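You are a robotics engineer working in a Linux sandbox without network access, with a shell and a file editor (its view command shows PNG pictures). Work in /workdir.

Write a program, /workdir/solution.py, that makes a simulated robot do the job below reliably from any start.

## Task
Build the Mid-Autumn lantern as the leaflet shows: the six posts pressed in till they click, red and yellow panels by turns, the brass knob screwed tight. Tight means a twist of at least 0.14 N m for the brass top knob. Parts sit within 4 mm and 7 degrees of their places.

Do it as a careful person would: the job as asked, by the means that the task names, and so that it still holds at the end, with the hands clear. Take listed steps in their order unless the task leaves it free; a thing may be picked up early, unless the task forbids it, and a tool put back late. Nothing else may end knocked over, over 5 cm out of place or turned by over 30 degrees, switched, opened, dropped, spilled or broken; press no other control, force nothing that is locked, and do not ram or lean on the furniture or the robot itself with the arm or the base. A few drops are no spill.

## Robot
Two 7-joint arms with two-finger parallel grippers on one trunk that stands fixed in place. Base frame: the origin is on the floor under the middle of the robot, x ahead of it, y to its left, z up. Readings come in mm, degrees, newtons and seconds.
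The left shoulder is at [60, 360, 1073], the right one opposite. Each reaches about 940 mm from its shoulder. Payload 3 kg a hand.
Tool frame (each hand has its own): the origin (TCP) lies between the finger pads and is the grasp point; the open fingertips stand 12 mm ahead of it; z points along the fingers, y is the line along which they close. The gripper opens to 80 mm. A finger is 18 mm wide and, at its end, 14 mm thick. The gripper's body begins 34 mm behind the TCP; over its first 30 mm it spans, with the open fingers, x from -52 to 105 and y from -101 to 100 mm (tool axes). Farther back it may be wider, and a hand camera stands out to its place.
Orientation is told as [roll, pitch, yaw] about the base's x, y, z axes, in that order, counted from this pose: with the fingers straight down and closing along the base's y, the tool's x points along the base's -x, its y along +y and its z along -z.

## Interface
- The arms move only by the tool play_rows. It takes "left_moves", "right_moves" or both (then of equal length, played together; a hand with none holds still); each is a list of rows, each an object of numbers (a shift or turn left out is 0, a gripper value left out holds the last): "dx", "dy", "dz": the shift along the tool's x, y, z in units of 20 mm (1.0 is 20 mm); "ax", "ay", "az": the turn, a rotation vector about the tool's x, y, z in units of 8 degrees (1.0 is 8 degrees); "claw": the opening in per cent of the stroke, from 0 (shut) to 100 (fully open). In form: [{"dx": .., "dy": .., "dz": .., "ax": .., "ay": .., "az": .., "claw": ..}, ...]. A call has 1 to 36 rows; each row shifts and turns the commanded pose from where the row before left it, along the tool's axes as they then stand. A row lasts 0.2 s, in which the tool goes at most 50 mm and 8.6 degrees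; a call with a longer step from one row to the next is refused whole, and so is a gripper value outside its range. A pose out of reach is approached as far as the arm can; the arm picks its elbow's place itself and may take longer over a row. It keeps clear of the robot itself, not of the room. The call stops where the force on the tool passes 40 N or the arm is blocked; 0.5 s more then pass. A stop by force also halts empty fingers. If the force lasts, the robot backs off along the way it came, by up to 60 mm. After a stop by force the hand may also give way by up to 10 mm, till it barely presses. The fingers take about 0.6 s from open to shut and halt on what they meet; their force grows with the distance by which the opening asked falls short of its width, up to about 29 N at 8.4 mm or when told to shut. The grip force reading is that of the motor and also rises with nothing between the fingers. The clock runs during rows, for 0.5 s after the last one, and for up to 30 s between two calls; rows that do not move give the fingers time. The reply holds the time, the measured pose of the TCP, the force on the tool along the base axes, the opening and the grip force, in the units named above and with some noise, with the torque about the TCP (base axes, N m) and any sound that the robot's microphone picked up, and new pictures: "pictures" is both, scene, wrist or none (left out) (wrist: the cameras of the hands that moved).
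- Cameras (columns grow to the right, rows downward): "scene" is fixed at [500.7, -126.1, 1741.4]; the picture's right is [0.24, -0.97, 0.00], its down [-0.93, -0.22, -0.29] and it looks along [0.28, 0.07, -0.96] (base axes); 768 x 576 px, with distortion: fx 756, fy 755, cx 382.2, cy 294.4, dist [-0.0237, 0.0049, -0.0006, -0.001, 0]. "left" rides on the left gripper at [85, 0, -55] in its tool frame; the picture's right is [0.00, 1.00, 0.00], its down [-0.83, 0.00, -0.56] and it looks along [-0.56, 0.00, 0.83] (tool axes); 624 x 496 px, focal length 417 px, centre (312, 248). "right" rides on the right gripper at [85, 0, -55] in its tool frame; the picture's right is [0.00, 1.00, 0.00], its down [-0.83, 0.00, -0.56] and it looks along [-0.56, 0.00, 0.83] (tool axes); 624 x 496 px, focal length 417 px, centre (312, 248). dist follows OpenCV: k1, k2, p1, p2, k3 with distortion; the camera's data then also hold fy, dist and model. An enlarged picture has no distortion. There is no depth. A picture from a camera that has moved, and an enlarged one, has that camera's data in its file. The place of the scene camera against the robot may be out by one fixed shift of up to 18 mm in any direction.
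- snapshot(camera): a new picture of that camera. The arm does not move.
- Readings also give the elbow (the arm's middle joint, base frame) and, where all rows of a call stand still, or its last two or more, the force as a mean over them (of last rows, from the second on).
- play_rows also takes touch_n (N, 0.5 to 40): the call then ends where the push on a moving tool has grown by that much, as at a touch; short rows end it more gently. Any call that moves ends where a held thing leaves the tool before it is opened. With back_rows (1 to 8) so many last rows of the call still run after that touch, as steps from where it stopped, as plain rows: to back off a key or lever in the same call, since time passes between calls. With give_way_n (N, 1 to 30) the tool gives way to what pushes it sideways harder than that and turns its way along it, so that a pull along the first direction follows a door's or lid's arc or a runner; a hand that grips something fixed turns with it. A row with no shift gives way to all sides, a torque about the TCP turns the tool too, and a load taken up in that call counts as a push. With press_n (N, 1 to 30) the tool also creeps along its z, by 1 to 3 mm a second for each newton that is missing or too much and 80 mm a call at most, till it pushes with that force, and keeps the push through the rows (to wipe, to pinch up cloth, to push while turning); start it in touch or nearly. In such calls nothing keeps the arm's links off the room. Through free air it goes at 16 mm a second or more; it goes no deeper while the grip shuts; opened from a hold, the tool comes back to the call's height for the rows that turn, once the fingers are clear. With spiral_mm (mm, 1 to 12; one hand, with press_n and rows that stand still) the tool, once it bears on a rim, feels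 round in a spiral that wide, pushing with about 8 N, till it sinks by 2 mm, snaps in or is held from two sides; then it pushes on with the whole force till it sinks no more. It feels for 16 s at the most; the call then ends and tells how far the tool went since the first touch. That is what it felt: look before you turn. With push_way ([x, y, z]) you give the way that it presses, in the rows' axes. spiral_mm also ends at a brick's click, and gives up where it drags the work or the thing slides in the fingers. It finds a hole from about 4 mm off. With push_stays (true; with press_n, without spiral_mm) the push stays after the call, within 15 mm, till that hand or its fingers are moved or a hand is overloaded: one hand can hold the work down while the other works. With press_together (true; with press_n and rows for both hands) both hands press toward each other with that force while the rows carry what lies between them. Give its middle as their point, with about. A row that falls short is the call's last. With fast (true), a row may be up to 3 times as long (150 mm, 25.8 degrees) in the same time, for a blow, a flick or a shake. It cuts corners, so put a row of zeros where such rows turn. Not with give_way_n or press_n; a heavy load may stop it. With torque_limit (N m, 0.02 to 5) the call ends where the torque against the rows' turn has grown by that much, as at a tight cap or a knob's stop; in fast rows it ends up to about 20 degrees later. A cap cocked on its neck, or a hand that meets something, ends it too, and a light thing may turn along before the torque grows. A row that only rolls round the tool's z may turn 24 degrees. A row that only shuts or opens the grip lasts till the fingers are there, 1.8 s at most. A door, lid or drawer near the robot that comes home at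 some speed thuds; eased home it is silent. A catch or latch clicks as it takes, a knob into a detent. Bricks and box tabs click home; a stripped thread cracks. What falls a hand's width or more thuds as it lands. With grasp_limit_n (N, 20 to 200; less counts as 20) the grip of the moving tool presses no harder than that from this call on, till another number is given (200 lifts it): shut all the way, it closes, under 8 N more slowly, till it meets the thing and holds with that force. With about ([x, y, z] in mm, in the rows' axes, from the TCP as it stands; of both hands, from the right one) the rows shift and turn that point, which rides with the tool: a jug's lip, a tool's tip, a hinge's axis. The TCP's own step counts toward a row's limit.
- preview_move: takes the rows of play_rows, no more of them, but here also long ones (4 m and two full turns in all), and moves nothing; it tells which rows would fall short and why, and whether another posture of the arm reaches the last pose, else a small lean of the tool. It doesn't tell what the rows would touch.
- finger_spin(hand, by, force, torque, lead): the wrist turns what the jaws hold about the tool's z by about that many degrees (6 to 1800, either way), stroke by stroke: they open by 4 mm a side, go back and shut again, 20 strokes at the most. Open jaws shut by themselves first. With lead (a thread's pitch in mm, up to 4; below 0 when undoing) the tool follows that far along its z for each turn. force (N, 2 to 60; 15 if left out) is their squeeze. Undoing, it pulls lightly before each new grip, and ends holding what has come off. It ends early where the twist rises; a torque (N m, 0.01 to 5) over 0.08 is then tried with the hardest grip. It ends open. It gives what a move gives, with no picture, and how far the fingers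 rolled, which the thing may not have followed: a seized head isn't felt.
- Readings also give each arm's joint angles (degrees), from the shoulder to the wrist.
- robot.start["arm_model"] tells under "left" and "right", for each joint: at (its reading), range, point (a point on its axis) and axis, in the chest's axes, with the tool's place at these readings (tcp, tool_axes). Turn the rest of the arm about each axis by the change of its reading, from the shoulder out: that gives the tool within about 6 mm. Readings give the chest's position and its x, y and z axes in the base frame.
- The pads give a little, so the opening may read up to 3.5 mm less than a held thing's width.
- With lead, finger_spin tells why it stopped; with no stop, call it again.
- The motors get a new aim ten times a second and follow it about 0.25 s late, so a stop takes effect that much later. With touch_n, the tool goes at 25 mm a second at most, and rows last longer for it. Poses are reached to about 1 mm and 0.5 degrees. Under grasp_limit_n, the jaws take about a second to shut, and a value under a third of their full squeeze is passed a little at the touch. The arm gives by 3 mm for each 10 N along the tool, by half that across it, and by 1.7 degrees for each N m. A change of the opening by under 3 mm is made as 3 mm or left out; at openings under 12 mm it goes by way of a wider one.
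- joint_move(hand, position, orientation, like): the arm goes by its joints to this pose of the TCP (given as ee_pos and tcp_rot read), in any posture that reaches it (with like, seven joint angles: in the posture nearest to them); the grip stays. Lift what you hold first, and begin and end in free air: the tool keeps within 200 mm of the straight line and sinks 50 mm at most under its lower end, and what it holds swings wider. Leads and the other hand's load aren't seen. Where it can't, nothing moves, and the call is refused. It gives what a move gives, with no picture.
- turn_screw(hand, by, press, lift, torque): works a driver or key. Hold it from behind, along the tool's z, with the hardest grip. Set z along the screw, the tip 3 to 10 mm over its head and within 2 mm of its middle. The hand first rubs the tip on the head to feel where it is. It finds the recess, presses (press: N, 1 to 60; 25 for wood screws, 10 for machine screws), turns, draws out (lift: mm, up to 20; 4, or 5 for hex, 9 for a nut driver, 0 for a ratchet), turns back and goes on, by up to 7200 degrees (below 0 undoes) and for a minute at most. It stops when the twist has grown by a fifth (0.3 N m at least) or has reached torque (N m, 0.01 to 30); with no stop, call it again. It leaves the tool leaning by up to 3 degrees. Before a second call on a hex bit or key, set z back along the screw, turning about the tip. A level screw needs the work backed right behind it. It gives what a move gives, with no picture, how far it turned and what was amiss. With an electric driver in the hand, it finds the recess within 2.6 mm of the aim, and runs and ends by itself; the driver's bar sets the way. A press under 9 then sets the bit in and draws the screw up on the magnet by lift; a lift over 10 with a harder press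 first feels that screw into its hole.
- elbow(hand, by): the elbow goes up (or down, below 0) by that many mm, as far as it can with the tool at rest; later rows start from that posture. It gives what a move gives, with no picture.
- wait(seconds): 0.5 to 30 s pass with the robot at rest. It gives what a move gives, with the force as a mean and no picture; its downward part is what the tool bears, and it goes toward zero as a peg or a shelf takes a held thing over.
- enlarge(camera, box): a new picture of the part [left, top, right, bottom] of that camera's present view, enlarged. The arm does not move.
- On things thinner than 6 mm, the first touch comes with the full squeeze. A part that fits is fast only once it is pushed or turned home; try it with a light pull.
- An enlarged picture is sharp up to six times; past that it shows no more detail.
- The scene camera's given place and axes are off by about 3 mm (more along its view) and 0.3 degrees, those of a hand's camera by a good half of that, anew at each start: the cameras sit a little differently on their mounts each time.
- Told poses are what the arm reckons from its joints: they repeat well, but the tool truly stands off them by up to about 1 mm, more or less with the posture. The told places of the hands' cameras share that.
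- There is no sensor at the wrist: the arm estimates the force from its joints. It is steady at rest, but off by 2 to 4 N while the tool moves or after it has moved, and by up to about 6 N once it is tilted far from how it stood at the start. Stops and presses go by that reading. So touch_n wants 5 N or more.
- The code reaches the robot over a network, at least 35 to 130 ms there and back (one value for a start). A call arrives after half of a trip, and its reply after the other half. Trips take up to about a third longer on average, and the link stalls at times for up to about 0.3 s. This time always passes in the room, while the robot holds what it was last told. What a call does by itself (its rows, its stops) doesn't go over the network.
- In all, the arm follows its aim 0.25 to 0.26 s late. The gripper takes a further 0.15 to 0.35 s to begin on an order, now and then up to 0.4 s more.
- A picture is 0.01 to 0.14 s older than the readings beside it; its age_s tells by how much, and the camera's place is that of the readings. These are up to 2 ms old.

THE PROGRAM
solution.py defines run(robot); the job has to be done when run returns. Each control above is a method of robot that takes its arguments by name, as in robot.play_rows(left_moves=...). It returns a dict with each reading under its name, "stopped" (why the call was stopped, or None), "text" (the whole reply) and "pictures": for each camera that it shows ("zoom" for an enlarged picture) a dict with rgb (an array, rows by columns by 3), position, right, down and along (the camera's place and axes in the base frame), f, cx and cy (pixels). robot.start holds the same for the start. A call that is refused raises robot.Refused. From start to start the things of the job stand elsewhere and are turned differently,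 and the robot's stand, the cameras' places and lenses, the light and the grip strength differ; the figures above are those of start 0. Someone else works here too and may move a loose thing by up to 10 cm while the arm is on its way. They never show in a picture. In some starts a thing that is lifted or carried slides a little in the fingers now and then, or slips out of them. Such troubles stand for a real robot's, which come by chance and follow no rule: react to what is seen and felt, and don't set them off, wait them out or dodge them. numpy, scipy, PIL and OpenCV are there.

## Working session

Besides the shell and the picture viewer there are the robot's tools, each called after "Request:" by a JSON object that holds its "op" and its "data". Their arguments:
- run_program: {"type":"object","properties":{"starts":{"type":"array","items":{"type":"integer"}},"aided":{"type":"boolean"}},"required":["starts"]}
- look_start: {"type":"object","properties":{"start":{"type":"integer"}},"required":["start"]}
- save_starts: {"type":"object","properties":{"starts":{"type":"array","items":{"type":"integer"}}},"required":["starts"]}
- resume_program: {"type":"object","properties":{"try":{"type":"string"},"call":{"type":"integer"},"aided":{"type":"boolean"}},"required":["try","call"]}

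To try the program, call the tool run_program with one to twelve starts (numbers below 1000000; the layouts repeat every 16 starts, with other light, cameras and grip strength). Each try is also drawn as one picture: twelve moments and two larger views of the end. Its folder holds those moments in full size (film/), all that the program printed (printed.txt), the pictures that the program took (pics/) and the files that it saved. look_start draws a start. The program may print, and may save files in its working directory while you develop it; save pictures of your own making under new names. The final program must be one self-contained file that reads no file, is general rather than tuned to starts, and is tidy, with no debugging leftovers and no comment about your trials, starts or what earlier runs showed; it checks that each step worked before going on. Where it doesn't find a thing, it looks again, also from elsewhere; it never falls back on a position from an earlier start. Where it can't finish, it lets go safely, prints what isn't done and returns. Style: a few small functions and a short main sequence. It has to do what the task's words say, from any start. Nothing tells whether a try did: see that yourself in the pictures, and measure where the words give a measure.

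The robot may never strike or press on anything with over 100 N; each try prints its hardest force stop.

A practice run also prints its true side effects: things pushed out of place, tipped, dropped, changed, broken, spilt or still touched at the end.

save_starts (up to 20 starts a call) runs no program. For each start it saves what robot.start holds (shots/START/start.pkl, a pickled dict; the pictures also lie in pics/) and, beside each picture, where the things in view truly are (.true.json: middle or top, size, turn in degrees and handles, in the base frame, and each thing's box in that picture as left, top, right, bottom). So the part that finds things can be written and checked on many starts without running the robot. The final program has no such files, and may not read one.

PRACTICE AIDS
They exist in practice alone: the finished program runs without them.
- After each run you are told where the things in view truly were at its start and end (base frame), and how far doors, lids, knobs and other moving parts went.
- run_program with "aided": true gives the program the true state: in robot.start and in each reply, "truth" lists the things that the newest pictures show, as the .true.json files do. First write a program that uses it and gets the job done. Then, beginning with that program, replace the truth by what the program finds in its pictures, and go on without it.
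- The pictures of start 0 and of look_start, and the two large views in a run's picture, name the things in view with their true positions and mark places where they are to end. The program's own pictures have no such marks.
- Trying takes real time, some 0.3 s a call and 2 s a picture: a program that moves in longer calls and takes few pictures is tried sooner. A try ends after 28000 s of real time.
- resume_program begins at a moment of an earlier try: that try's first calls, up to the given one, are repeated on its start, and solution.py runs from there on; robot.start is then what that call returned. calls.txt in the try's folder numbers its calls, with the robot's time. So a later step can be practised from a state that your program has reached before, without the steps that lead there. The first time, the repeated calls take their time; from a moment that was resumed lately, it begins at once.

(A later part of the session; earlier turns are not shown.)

```bash
cd /workdir && cat src/d_hand.py
```

```text
# ---------------------------------------------------------------- the hands

CLEAR = 945.0  # nothing in the workplace is as tall as this


def hand_boxes(opening):
    """The hand as boxes (low corner, high corner) in the tool frame; the finger pads come first."""
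    gap = opening / 2
    fingers = [((-9, gap, -7), (9, gap + 14, 12)), ((-10, gap + 1, -20), (10, gap + 20, -7)),
               ((-11, gap + 1, -34), (11, gap + 26, -20))]
    mirrored = [((a[0], -b[1], a[2]), (b[0], -a[1], b[2])) for a, b in fingers]
    return np.array(fingers + mirrored + [
        ((-20, -101, -107), (20, 101, -34)), ((-52, -15, -88), (-20, 15, -45)),
        ((72, -15, -80), (100, 15, -46)), ((20, -15, -92), (90, 15, -70)),
        ((-44, -44, -260), (44, 44, -107))], float)


class Hand:
    def __init__(self, robot, side):
        self.robot, self.side, self.state = robot, side, robot.start
        self.sign = 1 if side == "left" else -1
        self.shoulder = np.array([60.0, 360.0 * self.sign, 1073.0])
        self.white, self.mount, self.heard = None, np.zeros(6), ""
        self.resync()

    def read(self, name):
        return self.state[f"{self.side}_{name}"]

    def measured(self):
        return tool([*self.read("ee_pos"), *self.read("tcp_rot")[::-1]])

    def mid_yaw(self, point):
        """The yaw at which the last joint is in the middle of its range."""
        return heading(point - self.shoulder) - 45 * self.sign

    def pose_of(self, matrix, near=None):
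        """The pose with the yaw nearest to the given, or else the present one."""
        near = self.pose[3] if near is None else near
        yaw = near + wrap(heading(matrix[:3, 1]) - 90 - near)
        pitch = np.degrees(np.arctan2(-matrix[:3, 2] @ polar(1, yaw), -matrix[2, 2]))
        return np.r_[matrix[:3, 3], yaw, pitch]

    def ease(self, pose):
        """Roughly how far (mm) a pose lies within the arm's reach."""
        axis = tool(pose)[:3, 2]
        wrist = pose[:3] - 207 * axis - self.shoulder
        along = wrist @ axis
        stretch = np.hypot(along, norm(wrist - along * axis) - 88)
        twist = abs(pose[3] - self.mid_yaw(pose[:3])) - 1.3 * min(abs(pose[4]), 30)
        bend = 1.1 * np.degrees(np.arcsin(axis[:2] @ unit(wrist[:2]))) - 0.1 * norm(wrist[:2]) - 0.12 * wrist[2]
        return min(705 - stretch, 3 * (150 - twist), 3 * (13 - bend))

    def rows(self, poses, pace, turn=7):
        rows, aim, last = [], self.aim, self.pose
        for goal in poses:
            change = np.subtract(goal, last)
            count = np.ceil(max(norm(change[:3]) / pace, norm(change[3:]) / turn))
            for pose in np.linspace(last, goal, int(count) + 1)[1:]:
                step, aim = inv(aim) @ tool(pose), tool(pose)
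                values = np.r_[step[:3, 3] / 20, Rotation.from_matrix(step[:3, :3]).as_rotvec(degrees=True) / 8]
                rows.append(dict(zip(("dx", "dy", "dz", "ax", "ay", "az"), values.tolist())))
            last = goal
        return rows

    def reaches(self, pose, hang):
        reply = self.robot.preview_move(**{self.side + "_moves": self.rows(self.route(pose, hang), 150, 30) + [{}]})
        return "fall short" not in reply["text"]

    def play(self, rows, **options):
        for first in range(0, len(rows), 36):
            self.state = self.robot.play_rows(**{self.side + "_moves": rows[first:first + 36]}, **options)
            self.heard += str(self.state.get("heard", ""))
            if self.state["stopped"]:
                break
        return self.state["stopped"]

    def resync(self):
        """Takes the measured pose as the aim; the joints tell which whole turn its yaw is in."""
        *_, fifth, sixth, last = self.read("joint angles")
        self.aim = self.measured()
        self.pose = self.pose_of(self.aim, self.mid_yaw(self.aim[:3, 3])
                                 + self.sign * (last + 45 + fifth * np.cos(np.radians(sixth))))

    def slide(self, *poses, pace=40, **options):
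        """Moves through the poses in straight lines. Gives the reason if it was stopped."""
        start, goal = self.pose, np.array(poses[-1], float)
        stopped = self.play(self.rows(poses, pace) + [{}] * 2, **options)
        if stopped:
            way = goal[:3] - start[:3]
            share = (self.measured()[:3, 3] - start[:3]) @ way / max(way @ way, 1e-6)
            goal = start + (goal - start) * np.clip(share, 0, 1)
        self.pose, self.aim = goal, tool(goal)
        off = inv(self.aim) @ self.measured() - np.eye(4)
        if norm(off[:, 3]) > 2.0 or abs(off[:3, :3]).max() > 0.011:
            self.resync()
        return stopped

    def push(self, depth):
        """Aims so much lower, whether or not the tool can follow."""
        goal = raised(self.pose, -depth)
        if self.play(self.rows([goal], 3) + [{}] * 2):
            self.resync()
            raise Trouble(f"the {self.side} hand pushed too hard")
        self.pose, self.aim = goal, tool(goal)

    def relax(self):
        self.push(self.pose[2] - self.measured()[2, 3])

    def roll(self, angle, pace=24):
        """Turns the upright tool about its own axis, clockwise from above."""
        count = int(np.ceil(abs(angle) / pace))
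        if self.play([{"az": angle / count / 8} for _ in range(count)] + [{}] * 2):
            self.resync()
            raise Trouble(f"the {self.side} hand was stopped while turning")
        self.aim = self.aim @ place(yaw=angle)
        self.pose = self.pose_of(self.aim, self.pose[3] - angle)

    def lower(self, pose, pace=5):
        """Goes down to the pose by feel; a touch counts if it comes twice. Gives how far short it stopped."""
        for _ in range(2):
            if not self.slide(pose, pace=pace, touch_n=6):
                break
        return self.measured()[2, 3] - pose[2]

    def move(self, *poses, **options):
        """Moves through free air, and makes sure that the last pose is reached."""
        for path in (poses, poses[-1:], poses[-1:]):
            stopped = self.slide(*path, **options)
            gap = norm(self.pose - poses[-1])
            if stopped or gap > 10:
                raise Trouble(f"the {self.side} arm did not get there: {stopped or 'out of reach'}")
            if gap == 0:
                break

    def route(self, pose, hang):
        """The way over the top of everything; a long turn is made upright and well within reach."""
        start, end = at_height(self.pose, CLEAR + hang), at_height(pose, CLEAR + hang)
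        swing = abs(end[3] - start[3]) > 70 and max(abs(start[4]), abs(end[4])) > 20
        if not swing and min(map(self.ease, np.linspace(start, end, 9))) >= min(self.ease(start), self.ease(end), 10) - 1:
            return start, end, pose
        return start, self.relaxed(start), self.relaxed(end), end, pose

    def relaxed(self, pose):
        out, middle = pose[:2] - self.shoulder[:2], self.mid_yaw(pose[:3])
        return np.r_[pose[:2] + unit(out) * min(0, 700 - norm(out)), pose[2], np.clip(pose[3], middle - 135, middle + 135), 0]

    def travel(self, pose, hang=10):
        self.move(*self.route(np.array(pose, float), hang))

    def resting(self):
        return self.pose[1] * self.sign > 440 and self.pose[0] < 490

    def contorted(self):
        first, _, third, *_ = np.abs(self.read("joint angles"))
        return max(first, third) > 85

    def rest(self):
        """Goes aside, and straightens the arm out if it has wound itself up."""
        pose = [480, 450 * self.sign, 1080, 0, 0]
        self.travel(pose)
        if self.contorted():
            self.state = self.robot.joint_move(hand=self.side, position=pose[:3], orientation=[0, 0, 0],
                                               like=[0, -20, 0, 140, 0, 60, 0])
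            self.resync()

    def fingers(self):
        """Points all over the fingers."""
        boxes = hand_boxes(self.read("gripper_width"))[:6]
        return apply(self.measured(), np.vstack([grid(*np.linspace(low, high, 5).T) for low, high in boxes]))

    def grip(self, *openings):
        self.play([row for opening in openings for row in ({"claw": opening / 0.8}, {}, {})])
        return self.read("gripper_width")

    def snapshot(self):
        picture = self.robot.snapshot(camera=self.side)["pictures"][self.side]
        if self.white is None:
            self.white = table_colour(picture)
        self.lens = picture["f"], np.array([picture["cx"], picture["cy"]]), np.array(picture["rgb"].shape[1::-1])
        return View(picture, self.white, self.mount)

    def close_up(self, points, margin=12):
        """An enlarged picture that holds the points."""
        f, centre, size = self.lens
        local = apply(inv(self.measured() @ CAMERA), points)
        pixels = centre + f * local[:, :2] / local[:, 2:]
        half = max((np.ptp(pixels, axis=0) / 2 + margin * f / local[:, 2].mean()) / size) * size
        half = np.clip(half, size / 12, size / 2)
        middle = np.clip((pixels.min(0) + pixels.max(0)) / 2, half, size - half)
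        box = np.r_[middle - half, middle + half].round().astype(int).tolist()
        return View(self.robot.enlarge(camera=self.side, box=box)["pictures"]["zoom"], self.white, self.mount)


CAMERA = place(85, 0, -55, pitch=-34.2) @ place(yaw=90)


def at_height(pose, least):
    return np.r_[pose[:2], max(pose[2], least), pose[3:]]


def raised(pose, by):
    return pose + np.array([0, 0, by, 0, 0])


def watching(point, distance, yaw, pitch):
    """The pose from which the hand's camera looks straight at a point."""
    return np.r_[point - apply(tool([0, 0, 0, yaw, pitch]) @ CAMERA, (0, 0, distance)), yaw, pitch]
```

```bash
cd /workdir && cat src/e_bench.py
```

```text
# ---------------------------------------------------------------- the workplace

WHOLE_TABLE = (545, 900), (-540, 500)
ON_TABLE = 5, 5, 0, 0, 0, 3  # how far a thing may be off, along and about its x, y, z
IN_HAND = 1.5, 1, 3, 0.5, 4, 0.5
SLIPS = (0, 0), (6, 0), (13, 0), (21, 0), (5, -3), (10, -6)  # ways to slide and swing in the fingers
SEEN = 0.3  # a thing is there if this share of its edges agrees


def kind(name):
    return name.rstrip("0123456789 ")


class Bench:
    """The hands, and each thing with its place on what carries it: the table, a hand or another thing."""

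    def __init__(self, robot):
        self.left, self.right = self.hands = Hand(robot, "left"), Hand(robot, "right")
        self.things, self.lost, self.fence = {}, {}, NOWHERE
        self.surveys, self.holds_tried, self.last_pick = 0, [], None

    def origin(self, carrier):
        if carrier is None:
            return np.eye(4)
        return getattr(self, carrier).measured() if carrier in ("left", "right") else self.where(carrier)

    def where(self, name):
        carrier, at = self.things[name]
        return self.origin(carrier) @ at

    def note(self, name, at, carrier=None):
        self.things[name] = carrier, inv(self.origin(carrier)) @ at

    def lose(self, name):
        self.lost[name] = self.where(name)
        del self.things[name]

    def carried_by(self, carrier):
        return [name for name in self.things if self.things[name][0] == carrier]

    def cloud(self, *without):
        """Points all over the things, but for the named ones and what they carry."""
        names = [name for name, (carrier, _) in self.things.items() if name not in without and carrier not in without]
        return np.vstack([self.fence] + [apply(self.where(name), BULK[kind(name)]) for name in names])

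    def use(self, hand):
        """Gets the other hand out of the way, and this one into a good posture."""
        other = self.left if hand is self.right else self.right
        if not other.resting():
            other.rest()
        if hand.contorted() and not self.carried_by(hand.side):
            hand.rest()
        return hand

    def overview(self, hand, y):
        self.use(hand).travel([600, y, 1085, 0, 10])
        hand.grip(80)
        return hand.snapshot()

    def survey(self):
        """Pictures of the whole workplace, from other points each time."""
        aside = (0, 35, -35)[self.surveys % 3]
        self.surveys += 1
        return [self.overview(hand, y + aside) for hand, y in
                ((self.right, -330), (self.right, -90), (self.left, 50), (self.left, 290))]


def unhidden(model, at, eye, cloud):
    """The edges that no point of the cloud hides from the eye."""
    sight, cloud = apply(at, model[:, :3]) - eye, cloud - eye
    along = unit(sight) @ cloud.T
    hides = ((cloud ** 2).sum(1) - along ** 2 < 10) & (along < norm(sight, axis=1)[:, None] - 8)
    return model[~hides.any(1)]


def measure(bench, hand, name):
    """Fits a thing in a close-up from where the hand stands, and notes its place if the fit is good.

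    Gives the share of its edges that agree, or None if too few of them can be seen from there.
    """
    carrier, at = bench.things[name][0], bench.where(name)
    held = carrier == hand.side
    model = EDGES.get("held " * held + kind(name), EDGES[kind(name)])
    view = hand.close_up(apply(at, model[:, :3]), 9 + 6 * held + model[:, 6].max())
    others = np.vstack([apply(bench.where(other), BULK[kind(other)]) for other in bench.things if other != name] + [hand.fingers()])
    pivot = place(*apply(inv(at), hand.measured()[:3, 3]) * held)
    play = np.array(IN_HAND if held else ON_TABLE) * (1, 1, 1, *[name not in ("drum", "knob")] * 3)  # their lean does not show
    best, agree = at, None
    for slide, swing in SLIPS if held else SLIPS[:1]:
        guess, edges_seen = at @ pivot @ place(z=-slide, pitch=swing), turned(model, inv(pivot))
        edges_seen = unhidden(edges_seen, guess, view.eye, others)
        edges_seen = edges_seen[outline(view, edges_seen, guess)[2] > 0]
        if len(edges_seen) >= 15:
            found, share = fit([view], edges_seen, shifted(view, edges_seen, guess, 5 if held else 9), play, 3)
            if agree is None or share > agree + 0.06:
                best, agree = found @ inv(pivot), share
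    print("   measured", name, agree and round(agree, 2), (inv(at) @ best)[:3, 3])
    if agree and agree > (0.6 if held else 0.4):
        bench.note(name, best, carrier)
    return agree


def confirm(bench, hand, name, least=SEEN):
    agree = measure(bench, hand, name)
    if agree is not None and agree < least:
        raise Trouble(f"the {kind(name)} is not where it should be")


def find(bench, views, name, area):
    period, marks = MARKS[name]
    at, score = search(views, marks, period, area)
    print(name, at[:2, 3], score)
    if score < 0.68:
        raise Trouble(f"the {name} is not to be seen")
    return at


def find_all(bench):
    views = bench.survey()
    bench.things = {"base": (None, find(bench, views, "base", WHOLE_TABLE)), "rod": ("base", place())}
    middle = bench.where("base")[1, 3]
    zone = WHOLE_TABLE[0], (middle - 430, middle + 480)  # other work goes on to either side
    for name in ("frame", "roof", "drum", "candle", "post rack", "panel rack"):
        bench.note(name, find(bench, views, name, zone))
    bench.note("lying knob", max((search([view], MARKS["knob"][1], 1, zone) for view in views), key=lambda r: r[1])[0])
    faces = [apply(bench.where("panel rack"), grid(range(-14, 15, 4), y, range(100, 118, 4))) for y in PANEL_SEATS]
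    redness = [np.nanmean([view.colour("red", face) for view in views]) for face in faces]
    for i, seat in enumerate(np.argsort(redness)[::-1]):  # panels 0 to 2 are the red ones
        bench.things[f"panel {i}"] = "panel rack", place(0, PANEL_SEATS[seat], 12)
        bench.things[f"post {i}"] = "post rack", place(0, POST_SEATS[i], 12)
    cloud = bench.cloud()
    back, right, left = cloud[:, 0].max() + 12, min(cloud[:, 1].min() - 30, middle - 430), max(cloud[:, 1].max() + 30, middle + 450)
    bench.fence = np.vstack([grid(back, np.arange(right, left, 12), np.arange(TABLE, 1000, 12)),
                             grid(np.arange(TABLE_EDGE, back, 12), (right, left), np.arange(TABLE, TABLE + 90, 12))])


def calibrate(bench, hand, name):
    """Finds how the camera sits on the hand, from pictures of a thing taken all round."""
    at, views, mount = bench.where(name), [], np.zeros(6)
    outward = heading(at[:3, 3] - bench.use(hand).shoulder)
    for turn, pitch, distance, aside in ((10, 0, 380, 125), (10, 0, 380, -125), (-160, 30, 360, 125), (-160, 30, 360, -125)):
        yaw = outward + turn * hand.sign
        hand.travel(watching(at[:3, 3] + polar(aside, yaw + 90), distance, yaw, pitch))
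        views.append(hand.close_up(apply(at, ring(80, 15))))
    at, _ = fit(views, EDGES[name], at, (9, 9, 0, 0, 0, 4), 7)
    at, agree = fit(views, EDGES[name], at, (3, 3, 0.5, 0, 0, 2), 4, mount)
    print(hand.side, "mount", mount.round(2), agree, at[:3, 3].round(2), heading(at[:, 0]))
    if agree < 0.4:
        raise Trouble(f"the {name} is not where it should be")
    hand.mount = mount
    bench.note(name, at)


def around(at, reach):
    return [(max(c - reach, low), min(c + reach, high)) for c, (low, high) in zip(at[:2, 3], WHOLE_TABLE)]


def knob_name(bench):
    return "knob" if "knob" in bench.things else "lying knob"


def look_down(bench, point):
    """Brings a camera straight over a point, and gives its hand."""
    hand = bench.use(bench.left if point[1] > -120 else bench.right)
    hand.travel(watching(point, 340, heading(point - hand.shoulder) - 180 * hand.sign, 34))
    return hand


def find_knob(bench):
    """Looks straight down on the knob to see if it stands or which way it points."""
    at = place(*bench.where(knob_name(bench))[:2, 3], TABLE)
    view = look_down(bench, at[:3, 3]).close_up(apply(at, ring(40, 11)))
    found = {name: search([view], *MARKS[form][::-1], around(at, 25))
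             for name, form in (("knob", "standing knob"), ("lying knob", "lying knob"))}
    name = max(found, key=lambda name: found[name][1])
    at, score = found[name]
    print(name, at[:2, 3], heading(at[:, 0]), [f[1] for f in found.values()])
    if score < 0.9:
        raise Trouble("the knob is not where it was")
    del bench.things[knob_name(bench)]
    bench.note(name, at)
```

```bash
cd /workdir && cat src/f_carry.py src/f_room.py
```

```text
# ---------------------------------------------------------------- picking up and putting down

class Hold(namedtuple("Hold", "x z yaw pitch width spare")):
    """The pose of a hand on a thing, the width between the pads, and how much wider they open."""

    @property
    def matrix(self):
        return tool((self.x, 0, self.z, self.yaw, self.pitch))

    @property
    def hang(self):
        """How far the thing hangs below the hand on the way; the base is never lifted high."""
        return self.z if self.z < 150 else 0


# name: (turn after which it looks the same, holds). A lean lets the hand pass the rod, or reach farther.
HOLDS = {
    "candle": (15, [Hold(0, 79, 0, pitch, 16, 20) for pitch in (45, 55)]),
    "drum": (15, [Hold(0, 84, 0, pitch, 15, 20) for pitch in (45, 55)]),
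    "base": (360, [Hold(0, 190, yaw, pitch, 4.7, 25) for pitch in (20, -20, 35, -35) for yaw in range(0, 360, 20)]),
    "post": (15, [Hold(0, 111, 0, pitch, 12, 14) for pitch in (0, 12, -12, 22, -22, 30, -30)]),
    "panel": (180, [Hold(9.5, 117.5, 0, 30, 3.2, 8), Hold(12, 117.5, 0, 25, 3.2, 8)]),
    "frame": (60, [Hold(34, 13.5, 0, 0, 6.2, 14)]),
    "roof": (15, [Hold(0, 43 + abs(pitch) / 10, 0, pitch, 25, 20) for pitch in (0, 12, -12, 22, -22)]),
    "knob": (15, [Hold(0, 16, 0, 0, 21, 16)]),
    "lying knob": (360, [Hold(0, 14.5 + abs(pitch) / 10, yaw + skew, pitch, 21 + abs(skew) / 5, 14)
                         for yaw in (0, 180) for skew in (0, 15, -15, 30, -30) for pitch in (0, 20, -20, 40, -40)]),
}
Plan = namedtuple("Plan", "hand hold start end")


def clearance(pose, opening, cloud):
    """The least distance from the hand to the points and to the table."""
    boxes = hand_boxes(opening)
    local = apply(inv(tool(pose)), cloud[np.hypot(*(cloud[:, :2] - pose[:2]).T) < 220])[:, None]
    outside = np.maximum(boxes[:, 0] - local, local - boxes[:, 1])
    gaps = norm(np.maximum(outside, 0), axis=2) + np.minimum(outside.max(2), 0)
    up = tool(pose)[2, :3]
    lowest = pose[2] + np.minimum(boxes[6:, 0] * up, boxes[6:, 1] * up).sum(1).min()
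    return min(gaps.min(initial=99), lowest - TABLE)


def ways(hand, hold, places, cloud):
    """The poses, with their merit, in which the hand has this hold on a thing at these places; the best first."""
    found = []
    for at in places:
        pose = hand.pose_of(at @ hold.matrix, hand.mid_yaw(at[:3, 3]))
        ease = min(hand.ease(pose), hand.ease(at_height(pose, CLEAR + hold.hang)))
        if ease > 0:
            found.append((min(clearance(pose, hold.width + hold.spare, cloud), ease / 2, 10) + min(ease, 120) / 100, pose))
    return sorted([way for way in found if way[0] > 1.5], key=lambda way: -way[0])


def plan(bench, name, goals, holds=None):
    """Chooses a hand, its hold, and its poses where the thing is and at one of the goals."""
    period, usual = HOLDS[kind(name)]
    turns = [place(yaw=turn) for turn in range(0, 360, period)]
    cloud, options = bench.cloud(name), []
    for hand, hold in itertools.product(bench.hands, holds or usual):
        starts = ways(hand, hold, [bench.where(name) @ turn for turn in turns], cloud)
        ends = ways(hand, hold, [goal @ turn for goal in goals for turn in turns], cloud) if starts else []
        if ends:
            cost = abs(hold.pitch) / 10 + hold.width / 2 + 1.5 * hand.resting() + 5 * (not hand.mount.any())
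            merit = min(starts[0][0], ends[0][0]) - cost - 1.5 * bench.holds_tried.count(hold)
            options.append((merit, hand, hold, starts, ends))
    for merit, hand, hold, *both in sorted(options, key=lambda option: -option[0])[:12]:
        poses = [next((pose for _, pose in found[:4] if bench.use(hand).reaches(pose, hold.hang)), None) for found in both]
        if all(pose is not None for pose in poses):
            print("plan", name, hand.side, tuple(hold), [round(f[0][0], 1) for f in both], *poses)
            bench.holds_tried.append(hold)
            return Plan(hand, hold, *poses)
    raise NoWay("there is no way to carry it")


def check_grip(hand, hold):
    if not hold.width * 0.5 - 1.5 < hand.read("gripper_width") < hold.width + 4:
        raise Trouble("it is not between the fingers")


def pick(bench, name, route):
    """Looks at the thing from above, and grips it."""
    hand, hold, pose, _ = route
    bench.use(hand).travel(at_height(pose, CLEAR + 10))
    bench.note(name, tool(pose) @ inv(hold.matrix), bench.things[name][0])
    if kind(name) in EDGES and name != "base":  # the hand leans too far to see that one
        confirm(bench, hand, name)
        pose = hand.pose_of(bench.where(name) @ hold.matrix)
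    hand.grip(hold.width + hold.spare)
    hand.move(raised(pose, 32))
    if hand.lower(pose, 25) > 2.5:
        raise Trouble("the fingers met something on the way down")
    off = apply(inv(hand.measured()), pose[:3])
    print("picked", name, hand.grip(0), off)
    check_grip(hand, hold)
    bench.last_pick = route._replace(start=pose), bench.things[name][0]
    bench.things[name] = hand.side, place(off[0], 0, off[2]) @ inv(hold.matrix)


def let_go(bench, name, route, at, carrier=None):
    width = route.hand.read("gripper_width")
    route.hand.grip(width + 3.4, width + route.hold.spare)  # the first gap is too narrow to topple in
    bench.note(name, at, carrier)
    route.hand.move(at_height(route.hand.pose, CLEAR + 10))


def set_down(bench, name, route, carrier=None):
    hand, hold, _, end = route
    check_grip(hand, hold)
    if hand.lower(raised(end, -0.5)) > 15:
        raise Trouble("it met something on the way down")
    let_go(bench, name, route, tool(end) @ inv(hold.matrix), carrier)


def carry(bench, name, route):
    """Takes a thing to another place on the table."""
    pick(bench, name, route)
    route.hand.travel(raised(route.end, 20), route.hold.hang + 20)
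    set_down(bench, name, route)


def free_spots(cloud, room, wish):
    """Places along the table's front that are so far from all the points, the nearest to the wish first."""
    spots = grid(np.arange(wish[0], 800, 10), np.arange(-500, 450, 10), TABLE)
    spots = spots[KDTree(cloud[:, :2]).query(spots[:, :2])[0] > room]
    if not len(spots):
        raise NoWay("there is no free place")
    return spots[np.argsort(norm((spots[:, :2] - wish) * (4, 1), axis=1))]


# ---------------------------------------------------------------- making ready

FLIP = Hold(4, 16.5, 0, 46, 21, 14)


def lay_aside(bench, name, room, wish, keep_clear=NOWHERE):
    """Takes a thing to a free place near the wished one."""
    spots = free_spots(np.vstack([bench.cloud(name), keep_clear]), room, wish)[:16:4]
    if "knob" in name:
        find_knob(bench)
        name = knob_name(bench)
    carry(bench, name, plan(bench, name, [place(*spot, yaw) for spot in spots for yaw in (90, 120, 240, 270)]))


def low_way(start, site, cloud):
    """The bent line along which the base keeps farthest from the points."""
    rim = apply(start, np.linspace(ring(83, 0, 6), ring(83, 0, 6, 60), 8).reshape(-1, 3)) - start[:3, 3]
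    bends = grid(range(-90, 91, 15), range(-90, 91, 15), 0)
    middles = (start[:3, 3] + site) / 2 + bends
    lines = np.hstack([np.linspace(start[:3, 3], middles, 12, axis=1), np.linspace(middles, site, 12, axis=1)])
    gaps = KDTree(cloud[:, :2]).query((lines[:, :, None] + rim)[..., :2])[0].min(2)
    best = np.argmin(np.exp(-gaps / 4).sum(1) + norm(bends, axis=1) / 1000)
    print("way", lines[best, 11], site, gaps[best].round())
    return lines[best]


def clear_site(bench):
    """Chooses where to build, within easy reach, and clears that place and the way to it."""
    cloud = bench.cloud("base", "frame", knob_name(bench))
    site = free_spots(cloud, 103, (635, -100))[0]
    line = low_way(bench.where("base"), site, cloud)
    keep_clear = np.vstack([line, (line[:, None] + ring(90, 0, 40)).reshape(-1, 3)])
    if norm(line - bench.where("frame")[:3, 3], axis=1).min() < 180:
        lay_aside(bench, "frame", 90, (630, site[1] + 180), keep_clear)
    if norm(site - bench.where(knob_name(bench))[:3, 3]) < 250:
        aside = 45, (610, site[1] + 300), keep_clear
        try:
            lay_aside(bench, knob_name(bench), *aside)
        except NoWay:  # then one hand passes it to the other
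            lay_aside(bench, knob_name(bench), 45, site[:2])
            lay_aside(bench, knob_name(bench), *aside)
    return line


def bring_base_near(bench):
    """Carries the base by its rod, just above the table, and turns it so that all its slots can be reached."""
    line = clear_site(bench)
    site, yaw = line[-1], heading(bench.where("base")[:, 0])
    turn = wrap(heading(site - bench.right.shoulder) + 15 - yaw, 60)
    hand, hold, _, end = route = plan(bench, "base", [place(*site, yaw + turn)])
    pick(bench, "base", route)
    start = raised(hand.pose, 15)
    hand.move(start, *(start + np.r_[spot - line[0], 0, 0] for spot in (line[11], site)), raised(end, 15), pace=20)
    set_down(bench, "base", route)


def stand_knob(bench):
    """Takes the knob with the hand leaning one way, and sets it down with the hand leaning the other."""
    for _ in range(4):
        find_knob(bench)
        if "knob" in bench.things:
            return
        spot = bench.where("lying knob")[:3, 3]
        goals = [place(*spot + (0, 0, 3), yaw, 16) @ inv(LYING) for yaw in range(0, 360, 30)]
        try:
            carry(bench, "lying knob", plan(bench, "lying knob", goals, [FLIP]))
        except NoWay:
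            lay_aside(bench, "lying knob", 140, (610, spot[1]))
    raise Trouble("the knob does not stand up")
```

```bash
cd /workdir && cat src/g_lantern.py src/h_recover.py src/z_main.py
```

```text
# ---------------------------------------------------------------- the steps of the leaflet

# name: heights above its seat at which it first meets the lantern and at which it is let go,
# and how far short of that it may stop
ENTRIES = {"candle": (187, 25, 3), "drum": (167, 5, 3), "post": (12, 0, 6), "panel": (12, -0.7, 4),
           "frame": (67, 0, 3), "roof": (54, 0, 4), "knob": (12, 6.4, 8)}
NUDGES = (0, 0), (0, 0), (0.9, 0), (-0.9, 0), (0, 0.7), (0, -0.7)


def steer(bench, hand, name, goal, entry):
    """Brings the held thing just over its entry, steering by the measured pose. Gives the pose for the goal."""
    grasp = bench.things[name][1]
    pose = hand.pose_of(goal @ inv(grasp))
    pose[:3] += (goal - tool(pose) @ grasp)[:3, 3]
    hand.move(np.r_[pose[:2], hand.pose[2], pose[3:]])
    for height in (18, 12, 7, 2.5):
        if hand.lower(raised(pose, entry + height), 25 if height == 18 else 3) > 3:
            break
        error = (goal - bench.where(name))[:2, 3]
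        pose[:2] += error * (1 if height == 18 else 0.7)
    print("   steered", error @ goal[:2, :2])
    return pose


def seat_part(bench, name, route, carrier, seat, finish):
    """Lines the held thing up with its seat by eye and lowers it there by feel."""
    hand, hold, _, end = route
    entry, release, slack = ENTRIES[kind(name)]
    hand.heard = ""
    for nudge in NUDGES:
        hand.move(at_height(end, max(890, end[2] - hold.z - release + entry + 30) + hold.z))
        check_grip(hand, hold)
        confirm(bench, hand, name, 0.6)
        confirm(bench, hand, carrier)
        pose = raised(steer(bench, hand, name, bench.where(carrier) @ seat @ place(*nudge), entry), release)
        short = hand.lower(raised(pose, max(entry - 8 - release, 0)), 3)
        if short < 2:
            short = hand.lower(pose, 5 if entry < 100 else 12)
        else:
            short = hand.measured()[2, 3] - pose[2]
        print("   short", short, hand.read("wrist_force"))
        if short < slack and finish(hand, pose):
            return
    raise Trouble("it does not go into its place")


def put_on(bench, name, seat, carrier, finish):
    """Takes a part and sets it at its seat on the carrier. Gives the hand that did it."""
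    release = ENTRIES[kind(name)][1]
    hand, hold, _, end = route = plan(bench, name, [bench.where(carrier) @ seat @ place(z=release)])
    seat = inv(bench.where(carrier)) @ tool(raised(end, -release)) @ inv(hold.matrix)
    pick(bench, name, route)
    hand.move(raised(hand.pose, 25), pace=15)
    hand.travel(at_height(end, CLEAR + hold.hang), hold.hang)
    seat_part(bench, name, route, carrier, seat, finish)
    let_go(bench, name, route, bench.where(carrier) @ seat, carrier)
    return hand


def check_again(bench, name):
    """Looks from elsewhere if a part sits on the lantern."""
    hand = look_down(bench, bench.where(name)[:3, 3] + (0, 60, 30))
    if (measure(bench, hand, name) or 0) < SEEN:
        bench.lose(name)
        raise Trouble("it has not stayed in its place")
    return hand


def install(bench, name, seat, finish=lambda hand, pose: True):
    """Puts a part on the base, and looks if it has stayed there."""
    if bench.things[name][0] == "base":
        check_again(bench, name)
    else:
        hand = put_on(bench, name, seat, "base", finish)
        measure(bench, hand, "base")
        confirm(bench, hand, name)


def press_home(hand, _):
    """Presses harder and harder till the post clicks."""
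    depth = 0
    while "snap" not in hand.heard and depth < 32 and hand.read("wrist_force")[2] < 31:
        step = 4 if depth else 8
        hand.push(step)
        depth += step
    print("   pressed", depth, hand.read("wrist_force"), hand.heard)
    hand.relax()
    if "snap" not in hand.heard:
        raise Trouble("it did not click")
    return True


def start_thread(hand, pose):
    """Pushes the knob over the rod's tip, turns it back, and then forward into the thread."""
    hand.push(4)
    short = hand.measured()[2, 3] - pose[2]
    hand.relax()
    print("   over the tip", short)
    if short < 2.5:
        hand.roll(hand.pose[3] - hand.mid_yaw(hand.pose[:3]) - 120)
        hand.push(2)
        hand.roll(240)
        hand.relax()
    return short < 2.5


def stroke(hand, start, sweep):
    """Turns the knob, in the end pressing on it so that the lantern stays. Gives the twist (N m) reached."""
    hand.roll(hand.pose[3] - hand.mid_yaw(hand.pose[:3]) - start)
    if hand.grip(0) < 17:
        raise Trouble("the knob is not between the fingers")
    hand.roll(sweep)
    hand.push(4)
    hand.roll(24, pace=8)
    twist = hand.read("wrist_torque")[2]
    hand.grip(36)
    twist -= hand.read("wrist_torque")[2]
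    hand.push(-4)
    print("   stroke", start, sweep, round(twist, 2), hand.read("ee_pos"), hand.heard)
    return twist


def screw_tight(bench, hand):
    """Runs the knob down by long strokes; short ones, gripping it crosswise by turns, make it tight."""
    top = apply(bench.where("rod"), (0, 0, 209))
    pose = np.r_[top, hand.mid_yaw(top) + wrap(hand.pose[3] - hand.mid_yaw(top)), 0]
    hand.travel(at_height(pose, CLEAR + 20))
    hand.grip(36)
    if hand.lower(pose, 25) > 3:
        raise Trouble("the fingers met something on the way down")
    twists = [0]
    for count in range(40):
        long = max(twists[-2:]) < 0.08
        twists.append(stroke(hand, 120, 216) if long else stroke(hand, 90 * (count % 2) - 45, 0))
        if sum(twist >= 0.17 for twist in twists[-6:]) >= 3:
            return
    raise Trouble("the knob does not get tight")


def fit_knob(bench):
    if bench.things[knob_name(bench)][0] == "rod":
        hand = check_again(bench, "knob")
    else:
        stand_knob(bench)
        hand = put_on(bench, "knob", place(z=192), "rod", start_thread)
    screw_tight(bench, hand)


# ---------------------------------------------------------------- when something has gone wrong

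def free_hand(bench, hand):
    """Puts back what the hand still holds, or notes that it is lost, and lifts the hand clear."""
    hand.resync()
    for name in bench.carried_by(hand.side):
        route, carrier = bench.last_pick
        if hand.read("gripper_width") < 1.5:
            bench.lose(name) if name != "base" else bench.note(name, place(*hand.pose[:2], TABLE, heading(bench.where(name)[:, 0])))
        elif name == "base":
            set_down(bench, name, route._replace(end=np.r_[hand.pose[:2], route.start[2], hand.pose[3:]]))
        else:
            hand.travel(raised(route.start, 45), route.hold.hang + 20)
            hand.lower(route.start)
            let_go(bench, name, route, tool(route.start) @ inv(route.hold.matrix), carrier)
    if hand.pose[2] < CLEAR + 20:
        hand.grip(min(hand.read("gripper_width") + 4, 80))
        hand.move(at_height(hand.pose, CLEAR + 20))


def look_again(bench):
    """Notes the loose things that have been moved, and finds those that were lost."""
    views = bench.survey()
    for name in bench.carried_by(None) + list(bench.lost):
        if kind(name) in ("post", "panel"):
            find_fallen(bench, name)
            continue
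        period, marks = MARKS["knob" if "knob" in name else name]
        last = bench.lost[name] if name in bench.lost else bench.where(name)
        still, (at, score) = search(views, marks, period, around(last, 8))[1], search(views, marks, period, around(last, 170))
        print("   again", name, round(still, 2), round(score, 2), at[:2, 3], round(norm((at - last)[:2, 3])))
        if score > 0.75 and (name in bench.lost or score > still + 0.12):
            bench.lost.pop(name, None)
            bench.note(name, at)
    if bench.lost:
        raise Trouble(f"the {' and the '.join(bench.lost)} cannot be found")


def recover(bench):
    for hand in bench.hands:
        free_hand(bench, hand)
    if bench.things:
        look_again(bench)


# ---------------------------------------------------------------- the job

def steps(bench):
    yield find_all,
    yield calibrate, bench.left, "frame"
    yield install, "candle", place(z=17)
    yield install, "drum", place(z=37)
    yield bring_base_near,
    yield calibrate, bench.right, "base"
    for i, angle in enumerate(SIXTHS):
        yield install, f"post {i}", place(*polar(68, angle, 17)), press_home
    for i, angle in enumerate((30, 150, 270, 90, 210, 330)):
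        yield install, f"panel {i}", place(*polar(58.9, angle, 17), angle + 90)
    yield install, "frame", place(z=137)
    yield install, "roof", place(z=150)
    yield fit_knob,
```

```bash
cd /workdir && cat dev/hooks.py dev/x10.py dev/load.py dev/pics.py dev/build.py dev/dry.py dev/dryall.sh; cat tmp/h1.py tmp/h6.py; nproc
```

```text
import pickle, time
from PIL import Image
np.set_printoptions(precision=2, suppress=True, linewidth=200, legacy='1.25')
class Spy:
    """dev only: numbers the calls, logs them, keeps the pictures"""
    def __init__(s, robot, first=0): s.r, s.start, s.Refused, s.n = robot, robot.start, robot.Refused, first; s.log=open('log.txt','w'); globals()['SPY']=s
    def __getattr__(s, name):
        def call(**k):
            t=time.time(); r = getattr(s.r, name)(**k); s.n += 1
            h = 'left' if 'left_moves' in k or 'left' in (k.get('hand'), k.get('camera')) else 'right'
            opts = {a: b for a, b in k.items() if 'moves' not in a}
            if name in ('snapshot','enlarge'):
                for p in r['pictures'].values(): p['n']=s.n
                line=str([a for a in r if a not in('pictures','text')])+str(r.get(h+'_ee_pos',''))
            elif name=='preview_move': line=r['text'][:150].replace('\n',' ')
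            else: line = f"t{r['time']} {r[h+'_ee_pos']} {r[h+'_tcp_rot']} F{r[h+'_wrist_force']} w{r[h+'_gripper_width']} g{r[h+'_gripper_force']} q{r[h+'_joint angles']} {(r['stopped'] or '')[:110]} {r.get('heard','')}"
            if r.get('truth') and name in ('snapshot','enlarge'):
                with open('truth.txt','a') as f: f.write(f"{s.n} {r['truth']}\n")
            s.log.write(f"{s.n} {h[0]} {name} {len(k.get(h+'_moves',[]))} {opts} {line} [{time.time()-t:.1f}s]\n"); s.log.flush(); s.last=r
            return r
        return call
_View = View
class View(_View):
    def __init__(s, picture, white, mount):
        super().__init__(picture, white, mount); s.raw = picture['rgb']; s.n = picture.get('n',0)
        pickle.dump((dict(picture, rgb=cv2.imencode('.png',picture['rgb'])[1]), white, mount.copy()), open(f'v{s.n:04d}.pkl', 'wb'))
_fit = fit
def fit(views, model, at, *a, **k):
    out, agree = _fit(views, model, at, *a, **k)
    for v in views:
        im = v.raw.copy(); px, _, sc = outline(v, model, out)
        for u in px[sc > 0]: cv2.circle(im, tuple(int(c) for c in np.clip(u,-99,9999) * 16), 20, (0, 255, 255), -1, cv2.LINE_AA, 4)
        cv2.putText(im, f'{v.n} {agree:.2f}', (5, 490), 0, 0.8, (255, 255, 255), 2)
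        Image.fromarray(im).save(f'f{v.n:04d}.jpg', quality=88)
    SPY.log.write(f'   fit {[v.n for v in views]} {out[:3,3]} rpy{Rotation.from_matrix(out[:3,:3]).as_euler("xyz",degrees=True)} moved{out[:3,3]-at[:3,3]} agree {agree:.2f}\n')
    return out, agree
def dump(bench, name='bench'):
    pickle.dump(dict(n=SPY.n, bench={k:v for k,v in bench.__dict__.items() if k not in('left','right','hands')}, hands=[{k:v for k,v in h.__dict__.items() if k not in('robot','state')} for h in bench.hands]), open(name+'.pkl','wb'))
    print('dump', name, 'after call', SPY.n)
def restore(robot, d):
    bench = Bench(Spy(robot, d['n'])); bench.__dict__.update(d['bench'])
    for h, s in zip(bench.hands, d['hands']): h.__dict__.update(s)
    return bench
def save(bench,i):
    pickle.dump(dict(n=SPY.n, bench={k:v for k,v in bench.__dict__.items() if k not in('left','right','hands')}, hands=[{k:v for k,v in h.__dict__.items() if k not in('robot','state')} for h in bench.hands]), open(f's{i}.pkl','wb'))
class Skip(Exception): pass
if 'find_fallen' not in globals():
  def find_fallen(bench,name):
    save(bench,f'lost{SPY.n}'); p=np.r_[bench.lost[name][:2,3],TABLE]; print('LOST',name,p,'call',SPY.n)
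    for d in ((-70,-110,0),(50,-110,0),(50,110,0),(-70,110,0)):
        h=look_down(bench,p+d); h.grip(80); h.snapshot()
    del bench.lost[name]; raise Skip
def job(bench,first=0,last=99):
    import contextlib,sys,traceback
    t0=time.time(); out=sys.stdout
    def say(*a): print(*a); print(*a,file=out)
    with open('full.txt','w',buffering=1) as f, contextlib.redirect_stdout(f):
      try:
        for i,(step,*args) in enumerate(steps(bench)):
            if not first<=i<=last: continue
            label=' '.join([step.__name__]+[a for a in args if isinstance(a,str)][:1])
            print('==',i,label,'call',SPY.n,'t',max(h.state['time'] for h in bench.hands),'real',round(time.time()-t0)); bench.holds_tried=[]; save(bench,i)
            for attempt in range(6):
                try:
                    if attempt: recover(bench)
                    step(bench,*args); break
                except Trouble as e: say('TROUBLE',label,str(e)[:100],'call',SPY.n); save(bench,f't{SPY.n}')
                except Skip: say('SKIP',label); break
            else: raise SystemExit('gave up')
        for h in bench.hands: free_hand(bench,h); h.rest()
        say('done')
      except SystemExit as e:
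        say('STOP',e)
        for c in ('scene','left','right'): SPY.snapshot(camera=c)
      except Exception: say(traceback.format_exc()[-600:])
def run(robot): job(Bench(Spy(robot)))
import glob,sys
sys.path.insert(0,'/workdir/dev')
from data import *
from PIL import Image
for f in sorted(glob.glob('/workdir/src/[a-y]_*.py')): exec(compile(open(f).read(),f,'exec'))
def dots(view,rgb,P,col=(0,255,255),r=1):
    for u in view.pixels(np.array(P,float)): cv2.circle(rgb,tuple(int(a) for a in np.clip(u,-99,9999)*16),int(r*16),col,-1,cv2.LINE_AA,4)
def sheet(ims,name,cols=3,sc=.8):
    ims=[cv2.resize(i,(int(624*sc),int(496*sc)),interpolation=cv2.INTER_AREA) for i in ims]
    while len(ims)%cols: ims.append(ims[0]*0)
    Image.fromarray(np.vstack([np.hstack(ims[i:i+cols]) for i in range(0,len(ims),cols)])).save(name)
def view(run,n,mount=None):
    p,w,m=pickle.load(open(glob.glob(f'/workdir/runs/{run}*/v{n:04d}.pkl')[0],'rb')); p['rgb']=cv2.imdecode(p['rgb'],1)
    v=View(p,w,m if mount is None else mount); v.raw=p['rgb']; return v
def overlay(v,model,M):
    im=v.raw.copy(); px,n,s=outline(v,model,M)
    for u in px[s>0]: cv2.circle(im,tuple(int(a) for a in np.clip(u,-99,9999)*16),20,(0,255,255),-1,cv2.LINE_AA,4)
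    return im
def rpy(M): return Rotation.from_matrix(M[:3,:3]).as_euler('xyz',degrees=True)
np.set_printoptions(precision=2, suppress=True, linewidth=200, legacy='1.25')
def surv_views(s):
    sv=survey(s); w={}
    out=[]
    for i,(h,p) in enumerate(sv):
        k=i//2; w.setdefault(k,table_colour(p)); v=View(p,w[k],np.zeros(6)); v.raw=p['rgb']; out.append(v)
    return out
class FakeRobot:
    start={f'{s}_{k}':v for s,y in(('left',450),('right',-450)) for k,v in(('ee_pos',[480,y,1080]),('tcp_rot',[0,0,0]),('gripper_width',80),('joint angles',[0]*7))}

import re
def handstate(run,n):
    last=None
    for l in open(glob.glob(f'/workdir/runs/{run}*/log.txt')[0]):
        m=re.match(r'(\d+) (\w) play_rows.* t[\d.]+ (\[.*?\]) (\[.*?\]).* w([\d.]+)',l)
        if m and int(m[1])<n: last=tool([*eval(m[3]),*eval(m[4])[::-1]]),float(m[5])
    return last
def fingers_at(H,w): return apply(H, np.vstack([grid(*np.linspace(low, high, 5).T) for low, high in hand_boxes(w)[:6]]))
exec(open('/workdir/dev/load.py').read())
def f(run,n):
    g=glob.glob(f'runs/{run}/f{n:04d}.jpg')
    return np.array(Image.open(g[0])) if g else view(run,n).raw
a=sys.argv[3:]
sheet([f(x.split(':')[0].replace('_','_start'),int(x.split(':')[1])) for x in a],'tmp/m.png',int(sys.argv[1]),float(sys.argv[2]))
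# build.py [main file] : concatenates src/[a-y]_*.py (+ dev hooks and an experiment's main) into solution.py
import sys,glob
text=''.join(open(f).read() for f in sorted(glob.glob('/workdir/src/[a-y]_*.py')))
for f in sys.argv[1:]: text+='\n'+open(f).read()
open('/workdir/solution.py','w').write(text); compile(text,'solution.py','exec'); print(text.count('\n'),'lines')
# dry.py [layouts] : runs the whole job without a simulator: planning, reach and clearance along every row
exec(open('/workdir/dev/load.py').read()); exec(open('/workdir/src/z_main.py').read())
import time,io,contextlib,traceback
LAY=pickle.load(open('/workdir/tmp/layouts.pkl','rb'))
class Dry:
    class Refused(Exception): pass
    def __init__(s):
        s.start=dict(FakeRobot.start); s.st=dict(s.start,stopped=None,heard='snap',text='',left_wrist_force=[0,0,0],right_wrist_force=[0,0,0])
        s.M={h:tool([480,y,1080,0,0]) for h,y in(('left',450),('right',-450))}; s.rows=0; s.calls=0; s.worst=(99,); s.ease=(999,); s.target=()
    def preview_move(s,**k): return dict(text='')
    def finger_spin(s,**k): return dict(s.st,stopped='tight')
    def play_rows(s,**k):
        h='left' if 'left_moves' in k else 'right'; hand=getattr(s.bench,h); s.calls+=1
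        held=[n for n,(c,_) in s.bench.things.items() if c==h]
        cloud=s.bench.cloud(*held,*s.target) if s.bench.things else np.zeros((0,3))
        for r in k[h+'_moves']:
            s.rows+=1; g=lambda *n:np.array([r.get(a,0) for a in n]); D=np.eye(4); D[:3,3]=g('dx','dy','dz')*20; D[:3,:3]=Rotation.from_rotvec(g('ax','ay','az')*8,degrees=True).as_matrix()
            s.M[h]=s.M[h]@D
            if 'claw' in r: s.st[h+'_gripper_width']=r['claw']*.8 or s.width
            if 'dx' in r:
                p=hand.pose_of(s.M[h],hand.mid_yaw(s.M[h][:3,3])); s.ease=min(s.ease,(round(hand.ease(p)),tuple(p.round())))
                if p[2]<1010: s.worst=min(s.worst,(round(clearance(p,s.st[h+'_gripper_width'],cloud),1),tuple(p.round())))
        M=s.M[h]@np.diag([-1,1,-1,1]); s.st[h+'_ee_pos']=M[:3,3].copy(); s.st[h+'_tcp_rot']=rpy(M)
        hand.heard='snap'; return dict(s.st)
_plan=plan
def plan(bench,name,*a,**k):
    r=_plan(bench,name,*a,**k); R.width=r.hold.width; R.target=(name,); return r
def measure(bench,hand,name): return 1.0
def screw_tight(bench,hand): pass
_carry=carry
def carry(bench,name,route):
    _carry(bench,name,route)
    if route.hold==FLIP: at=bench.where(name)@LYING; del bench.things[name]; bench.note('knob',place(*at[:2,3],720))
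def find_all(bench): bench.things,bench.fence=dict(LAY[S][0],rod=('base',place())),LAY[S][1]
Hand.close_up=lambda *a,**k:None
_search=search
def find_knob(bench): pass
def fit(views,model,at,play,window=4,mount=None):
    if mount is not None: mount[:]=0.01
    return at,1.0
verbose='-v' in sys.argv
for S in [int(a) for a in sys.argv[1:] if a!='-v'] or range(16):
    R=Dry(); bench=R.bench=Bench(R); t=time.time(); out=[]
    for step,*args in steps(bench):
        buf=io.StringIO(); R.worst=(99,); R.ease=(999,); label=step.__name__+' '+' '.join(a for a in args if isinstance(a,str))
        try:
            with contextlib.redirect_stdout(buf): step(bench,*args)
        except Trouble as e:
            print(S,'TROUBLE',label,e,'\n'+buf.getvalue()); break
        plans=[l for l in buf.getvalue().splitlines() if l.startswith(('plan','way'))]
        if verbose: print(label,'clear',R.worst[0],'ease',R.ease[0],*plans,sep='  ')
        elif R.worst[0]<2.7 or R.ease[0]<8: print('  ',S,label,'clear',R.worst[0],np.array(R.worst[1:]),'ease',R.ease[0],np.array(R.ease[1:]))
        out+=[l.split(' (')[0].split()[-1][0] for l in plans if l[0]=='p']
    print(S,'base',bench.where('base')[:2,3],''.join(out),'rows',R.rows,'calls',R.calls,round(time.time()-t),'s',flush=True)
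cd /workdir; export OMP_NUM_THREADS=1 OPENBLAS_NUM_THREADS=1
timeout 550 python dev/dry.py 0 1 2 3 4 5 6 7 > tmp/dry_a.txt 2>&1 &
timeout 550 python dev/dry.py 8 9 10 11 12 13 14 15 > tmp/dry_b.txt 2>&1; wait; cat tmp/dry_a.txt tmp/dry_b.txt | cut -c1-220
exec(open('/workdir/dev/load.py').read())
def cases(kindname):
    for d in sorted(glob.glob('/workdir/runs/0[23][61]_start*')):
        run=d.split('/')[-1]; full=open(d+'/full.txt').read().splitlines(); log=open(d+'/log.txt').read().splitlines()
        for i,l in enumerate(full):
            m=re.match(r'== \d+ install '+kindname+r'.* call (\d+)',l)
            if not m: continue
            pl=next((x for x in full[i+1:i+3] if x.startswith('plan')),None)
            if not pl: continue
            hold=Hold(*eval(re.search(r'\(.*?\)',pl)[0])); ns=[int(x.split()[0]) for x in log if ' enlarge' in x[:16] and int(x.split()[0])>int(m[1])]
            if len(ns)<2: continue
            H,w=handstate(run,ns[1])
            if w<hold.width+3: yield run,ns[1],H,w,hold
def held(run,n,H,w,hold,model,play=IN_HAND,slides=(0,)):
    v=view(run,n); best=None
    for s in slides:
        at=H@inv(hold.matrix)@place(z=-s); m=unhidden(model,at,v.eye,fingers_at(H,w)); m=m[outline(v,m,at)[2]>0]
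        if len(m)<15: continue
        out,ag=fit([v],m,shifted(v,m,at,6),play,3)
        if best is None or ag>best[1]: best=out,ag,m
    out,ag,m=best
    return (hold.matrix@inv(H)@out),ag,overlay(v,m,out)
__name__='x'
exec(open('/workdir/tmp/h3.py').read())
def test(k,model,play,slides=(0,),reach=5):
    mid={'post':65.5,'panel':58,'candle':42,'drum':39.5,'roof':21,'frame':7,'knob':16}[k]; E=[]
    for c in cases(k):
        run,n,H,w,hold=c; nom=H@inv(hold.matrix); t=tru(run,n,k,apply(nom,(0,0,mid)))
        if not t: continue
        T=apply(inv(nom),t['centre'])-(0,0,mid); b,bg,_=held2(*c,model,play,slides,reach); b=inv(nom)@b
        E.append(np.r_[apply(b,(0,0,mid))-(0,0,mid)-T,rpy(b)[1],t['tilt'],bg,T[2]])
    E=np.array(E); print(k,len(E),'mean',E.mean(0),'sd',E.std(0),'min',E.min(0),'max',E.max(0))
if sys.argv[1]=='a':
    test('candle',EDGES['candle'],(1.5,1,3,.5,1,.5))
    test('candle',np.vstack([circle(9,83.3,LIGHT,side=-1),circle(3.05,84,DARK),circle(19,13.5,LIGHT,64,side=1)]),(1.5,1,3,.5,1,.5))
    test('candle',np.vstack([circle(8.4,84,LIGHT),circle(3.05,84,DARK),circle(19,13.5,LIGHT,64,side=1)]),(1.5,1,3,.5,1,.5))
else:
    test('drum',EDGES['drum'],(1.5,1,3,0,0,0)); test('roof',EDGES['roof'],(1.5,1,3,.5,1,.5)); test('frame',EDGES['frame'],(1.5,1,3,.5,4,.5))
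    test('post',EDGES['post'],(1.5,1,3,.5,3,.5))
2
```

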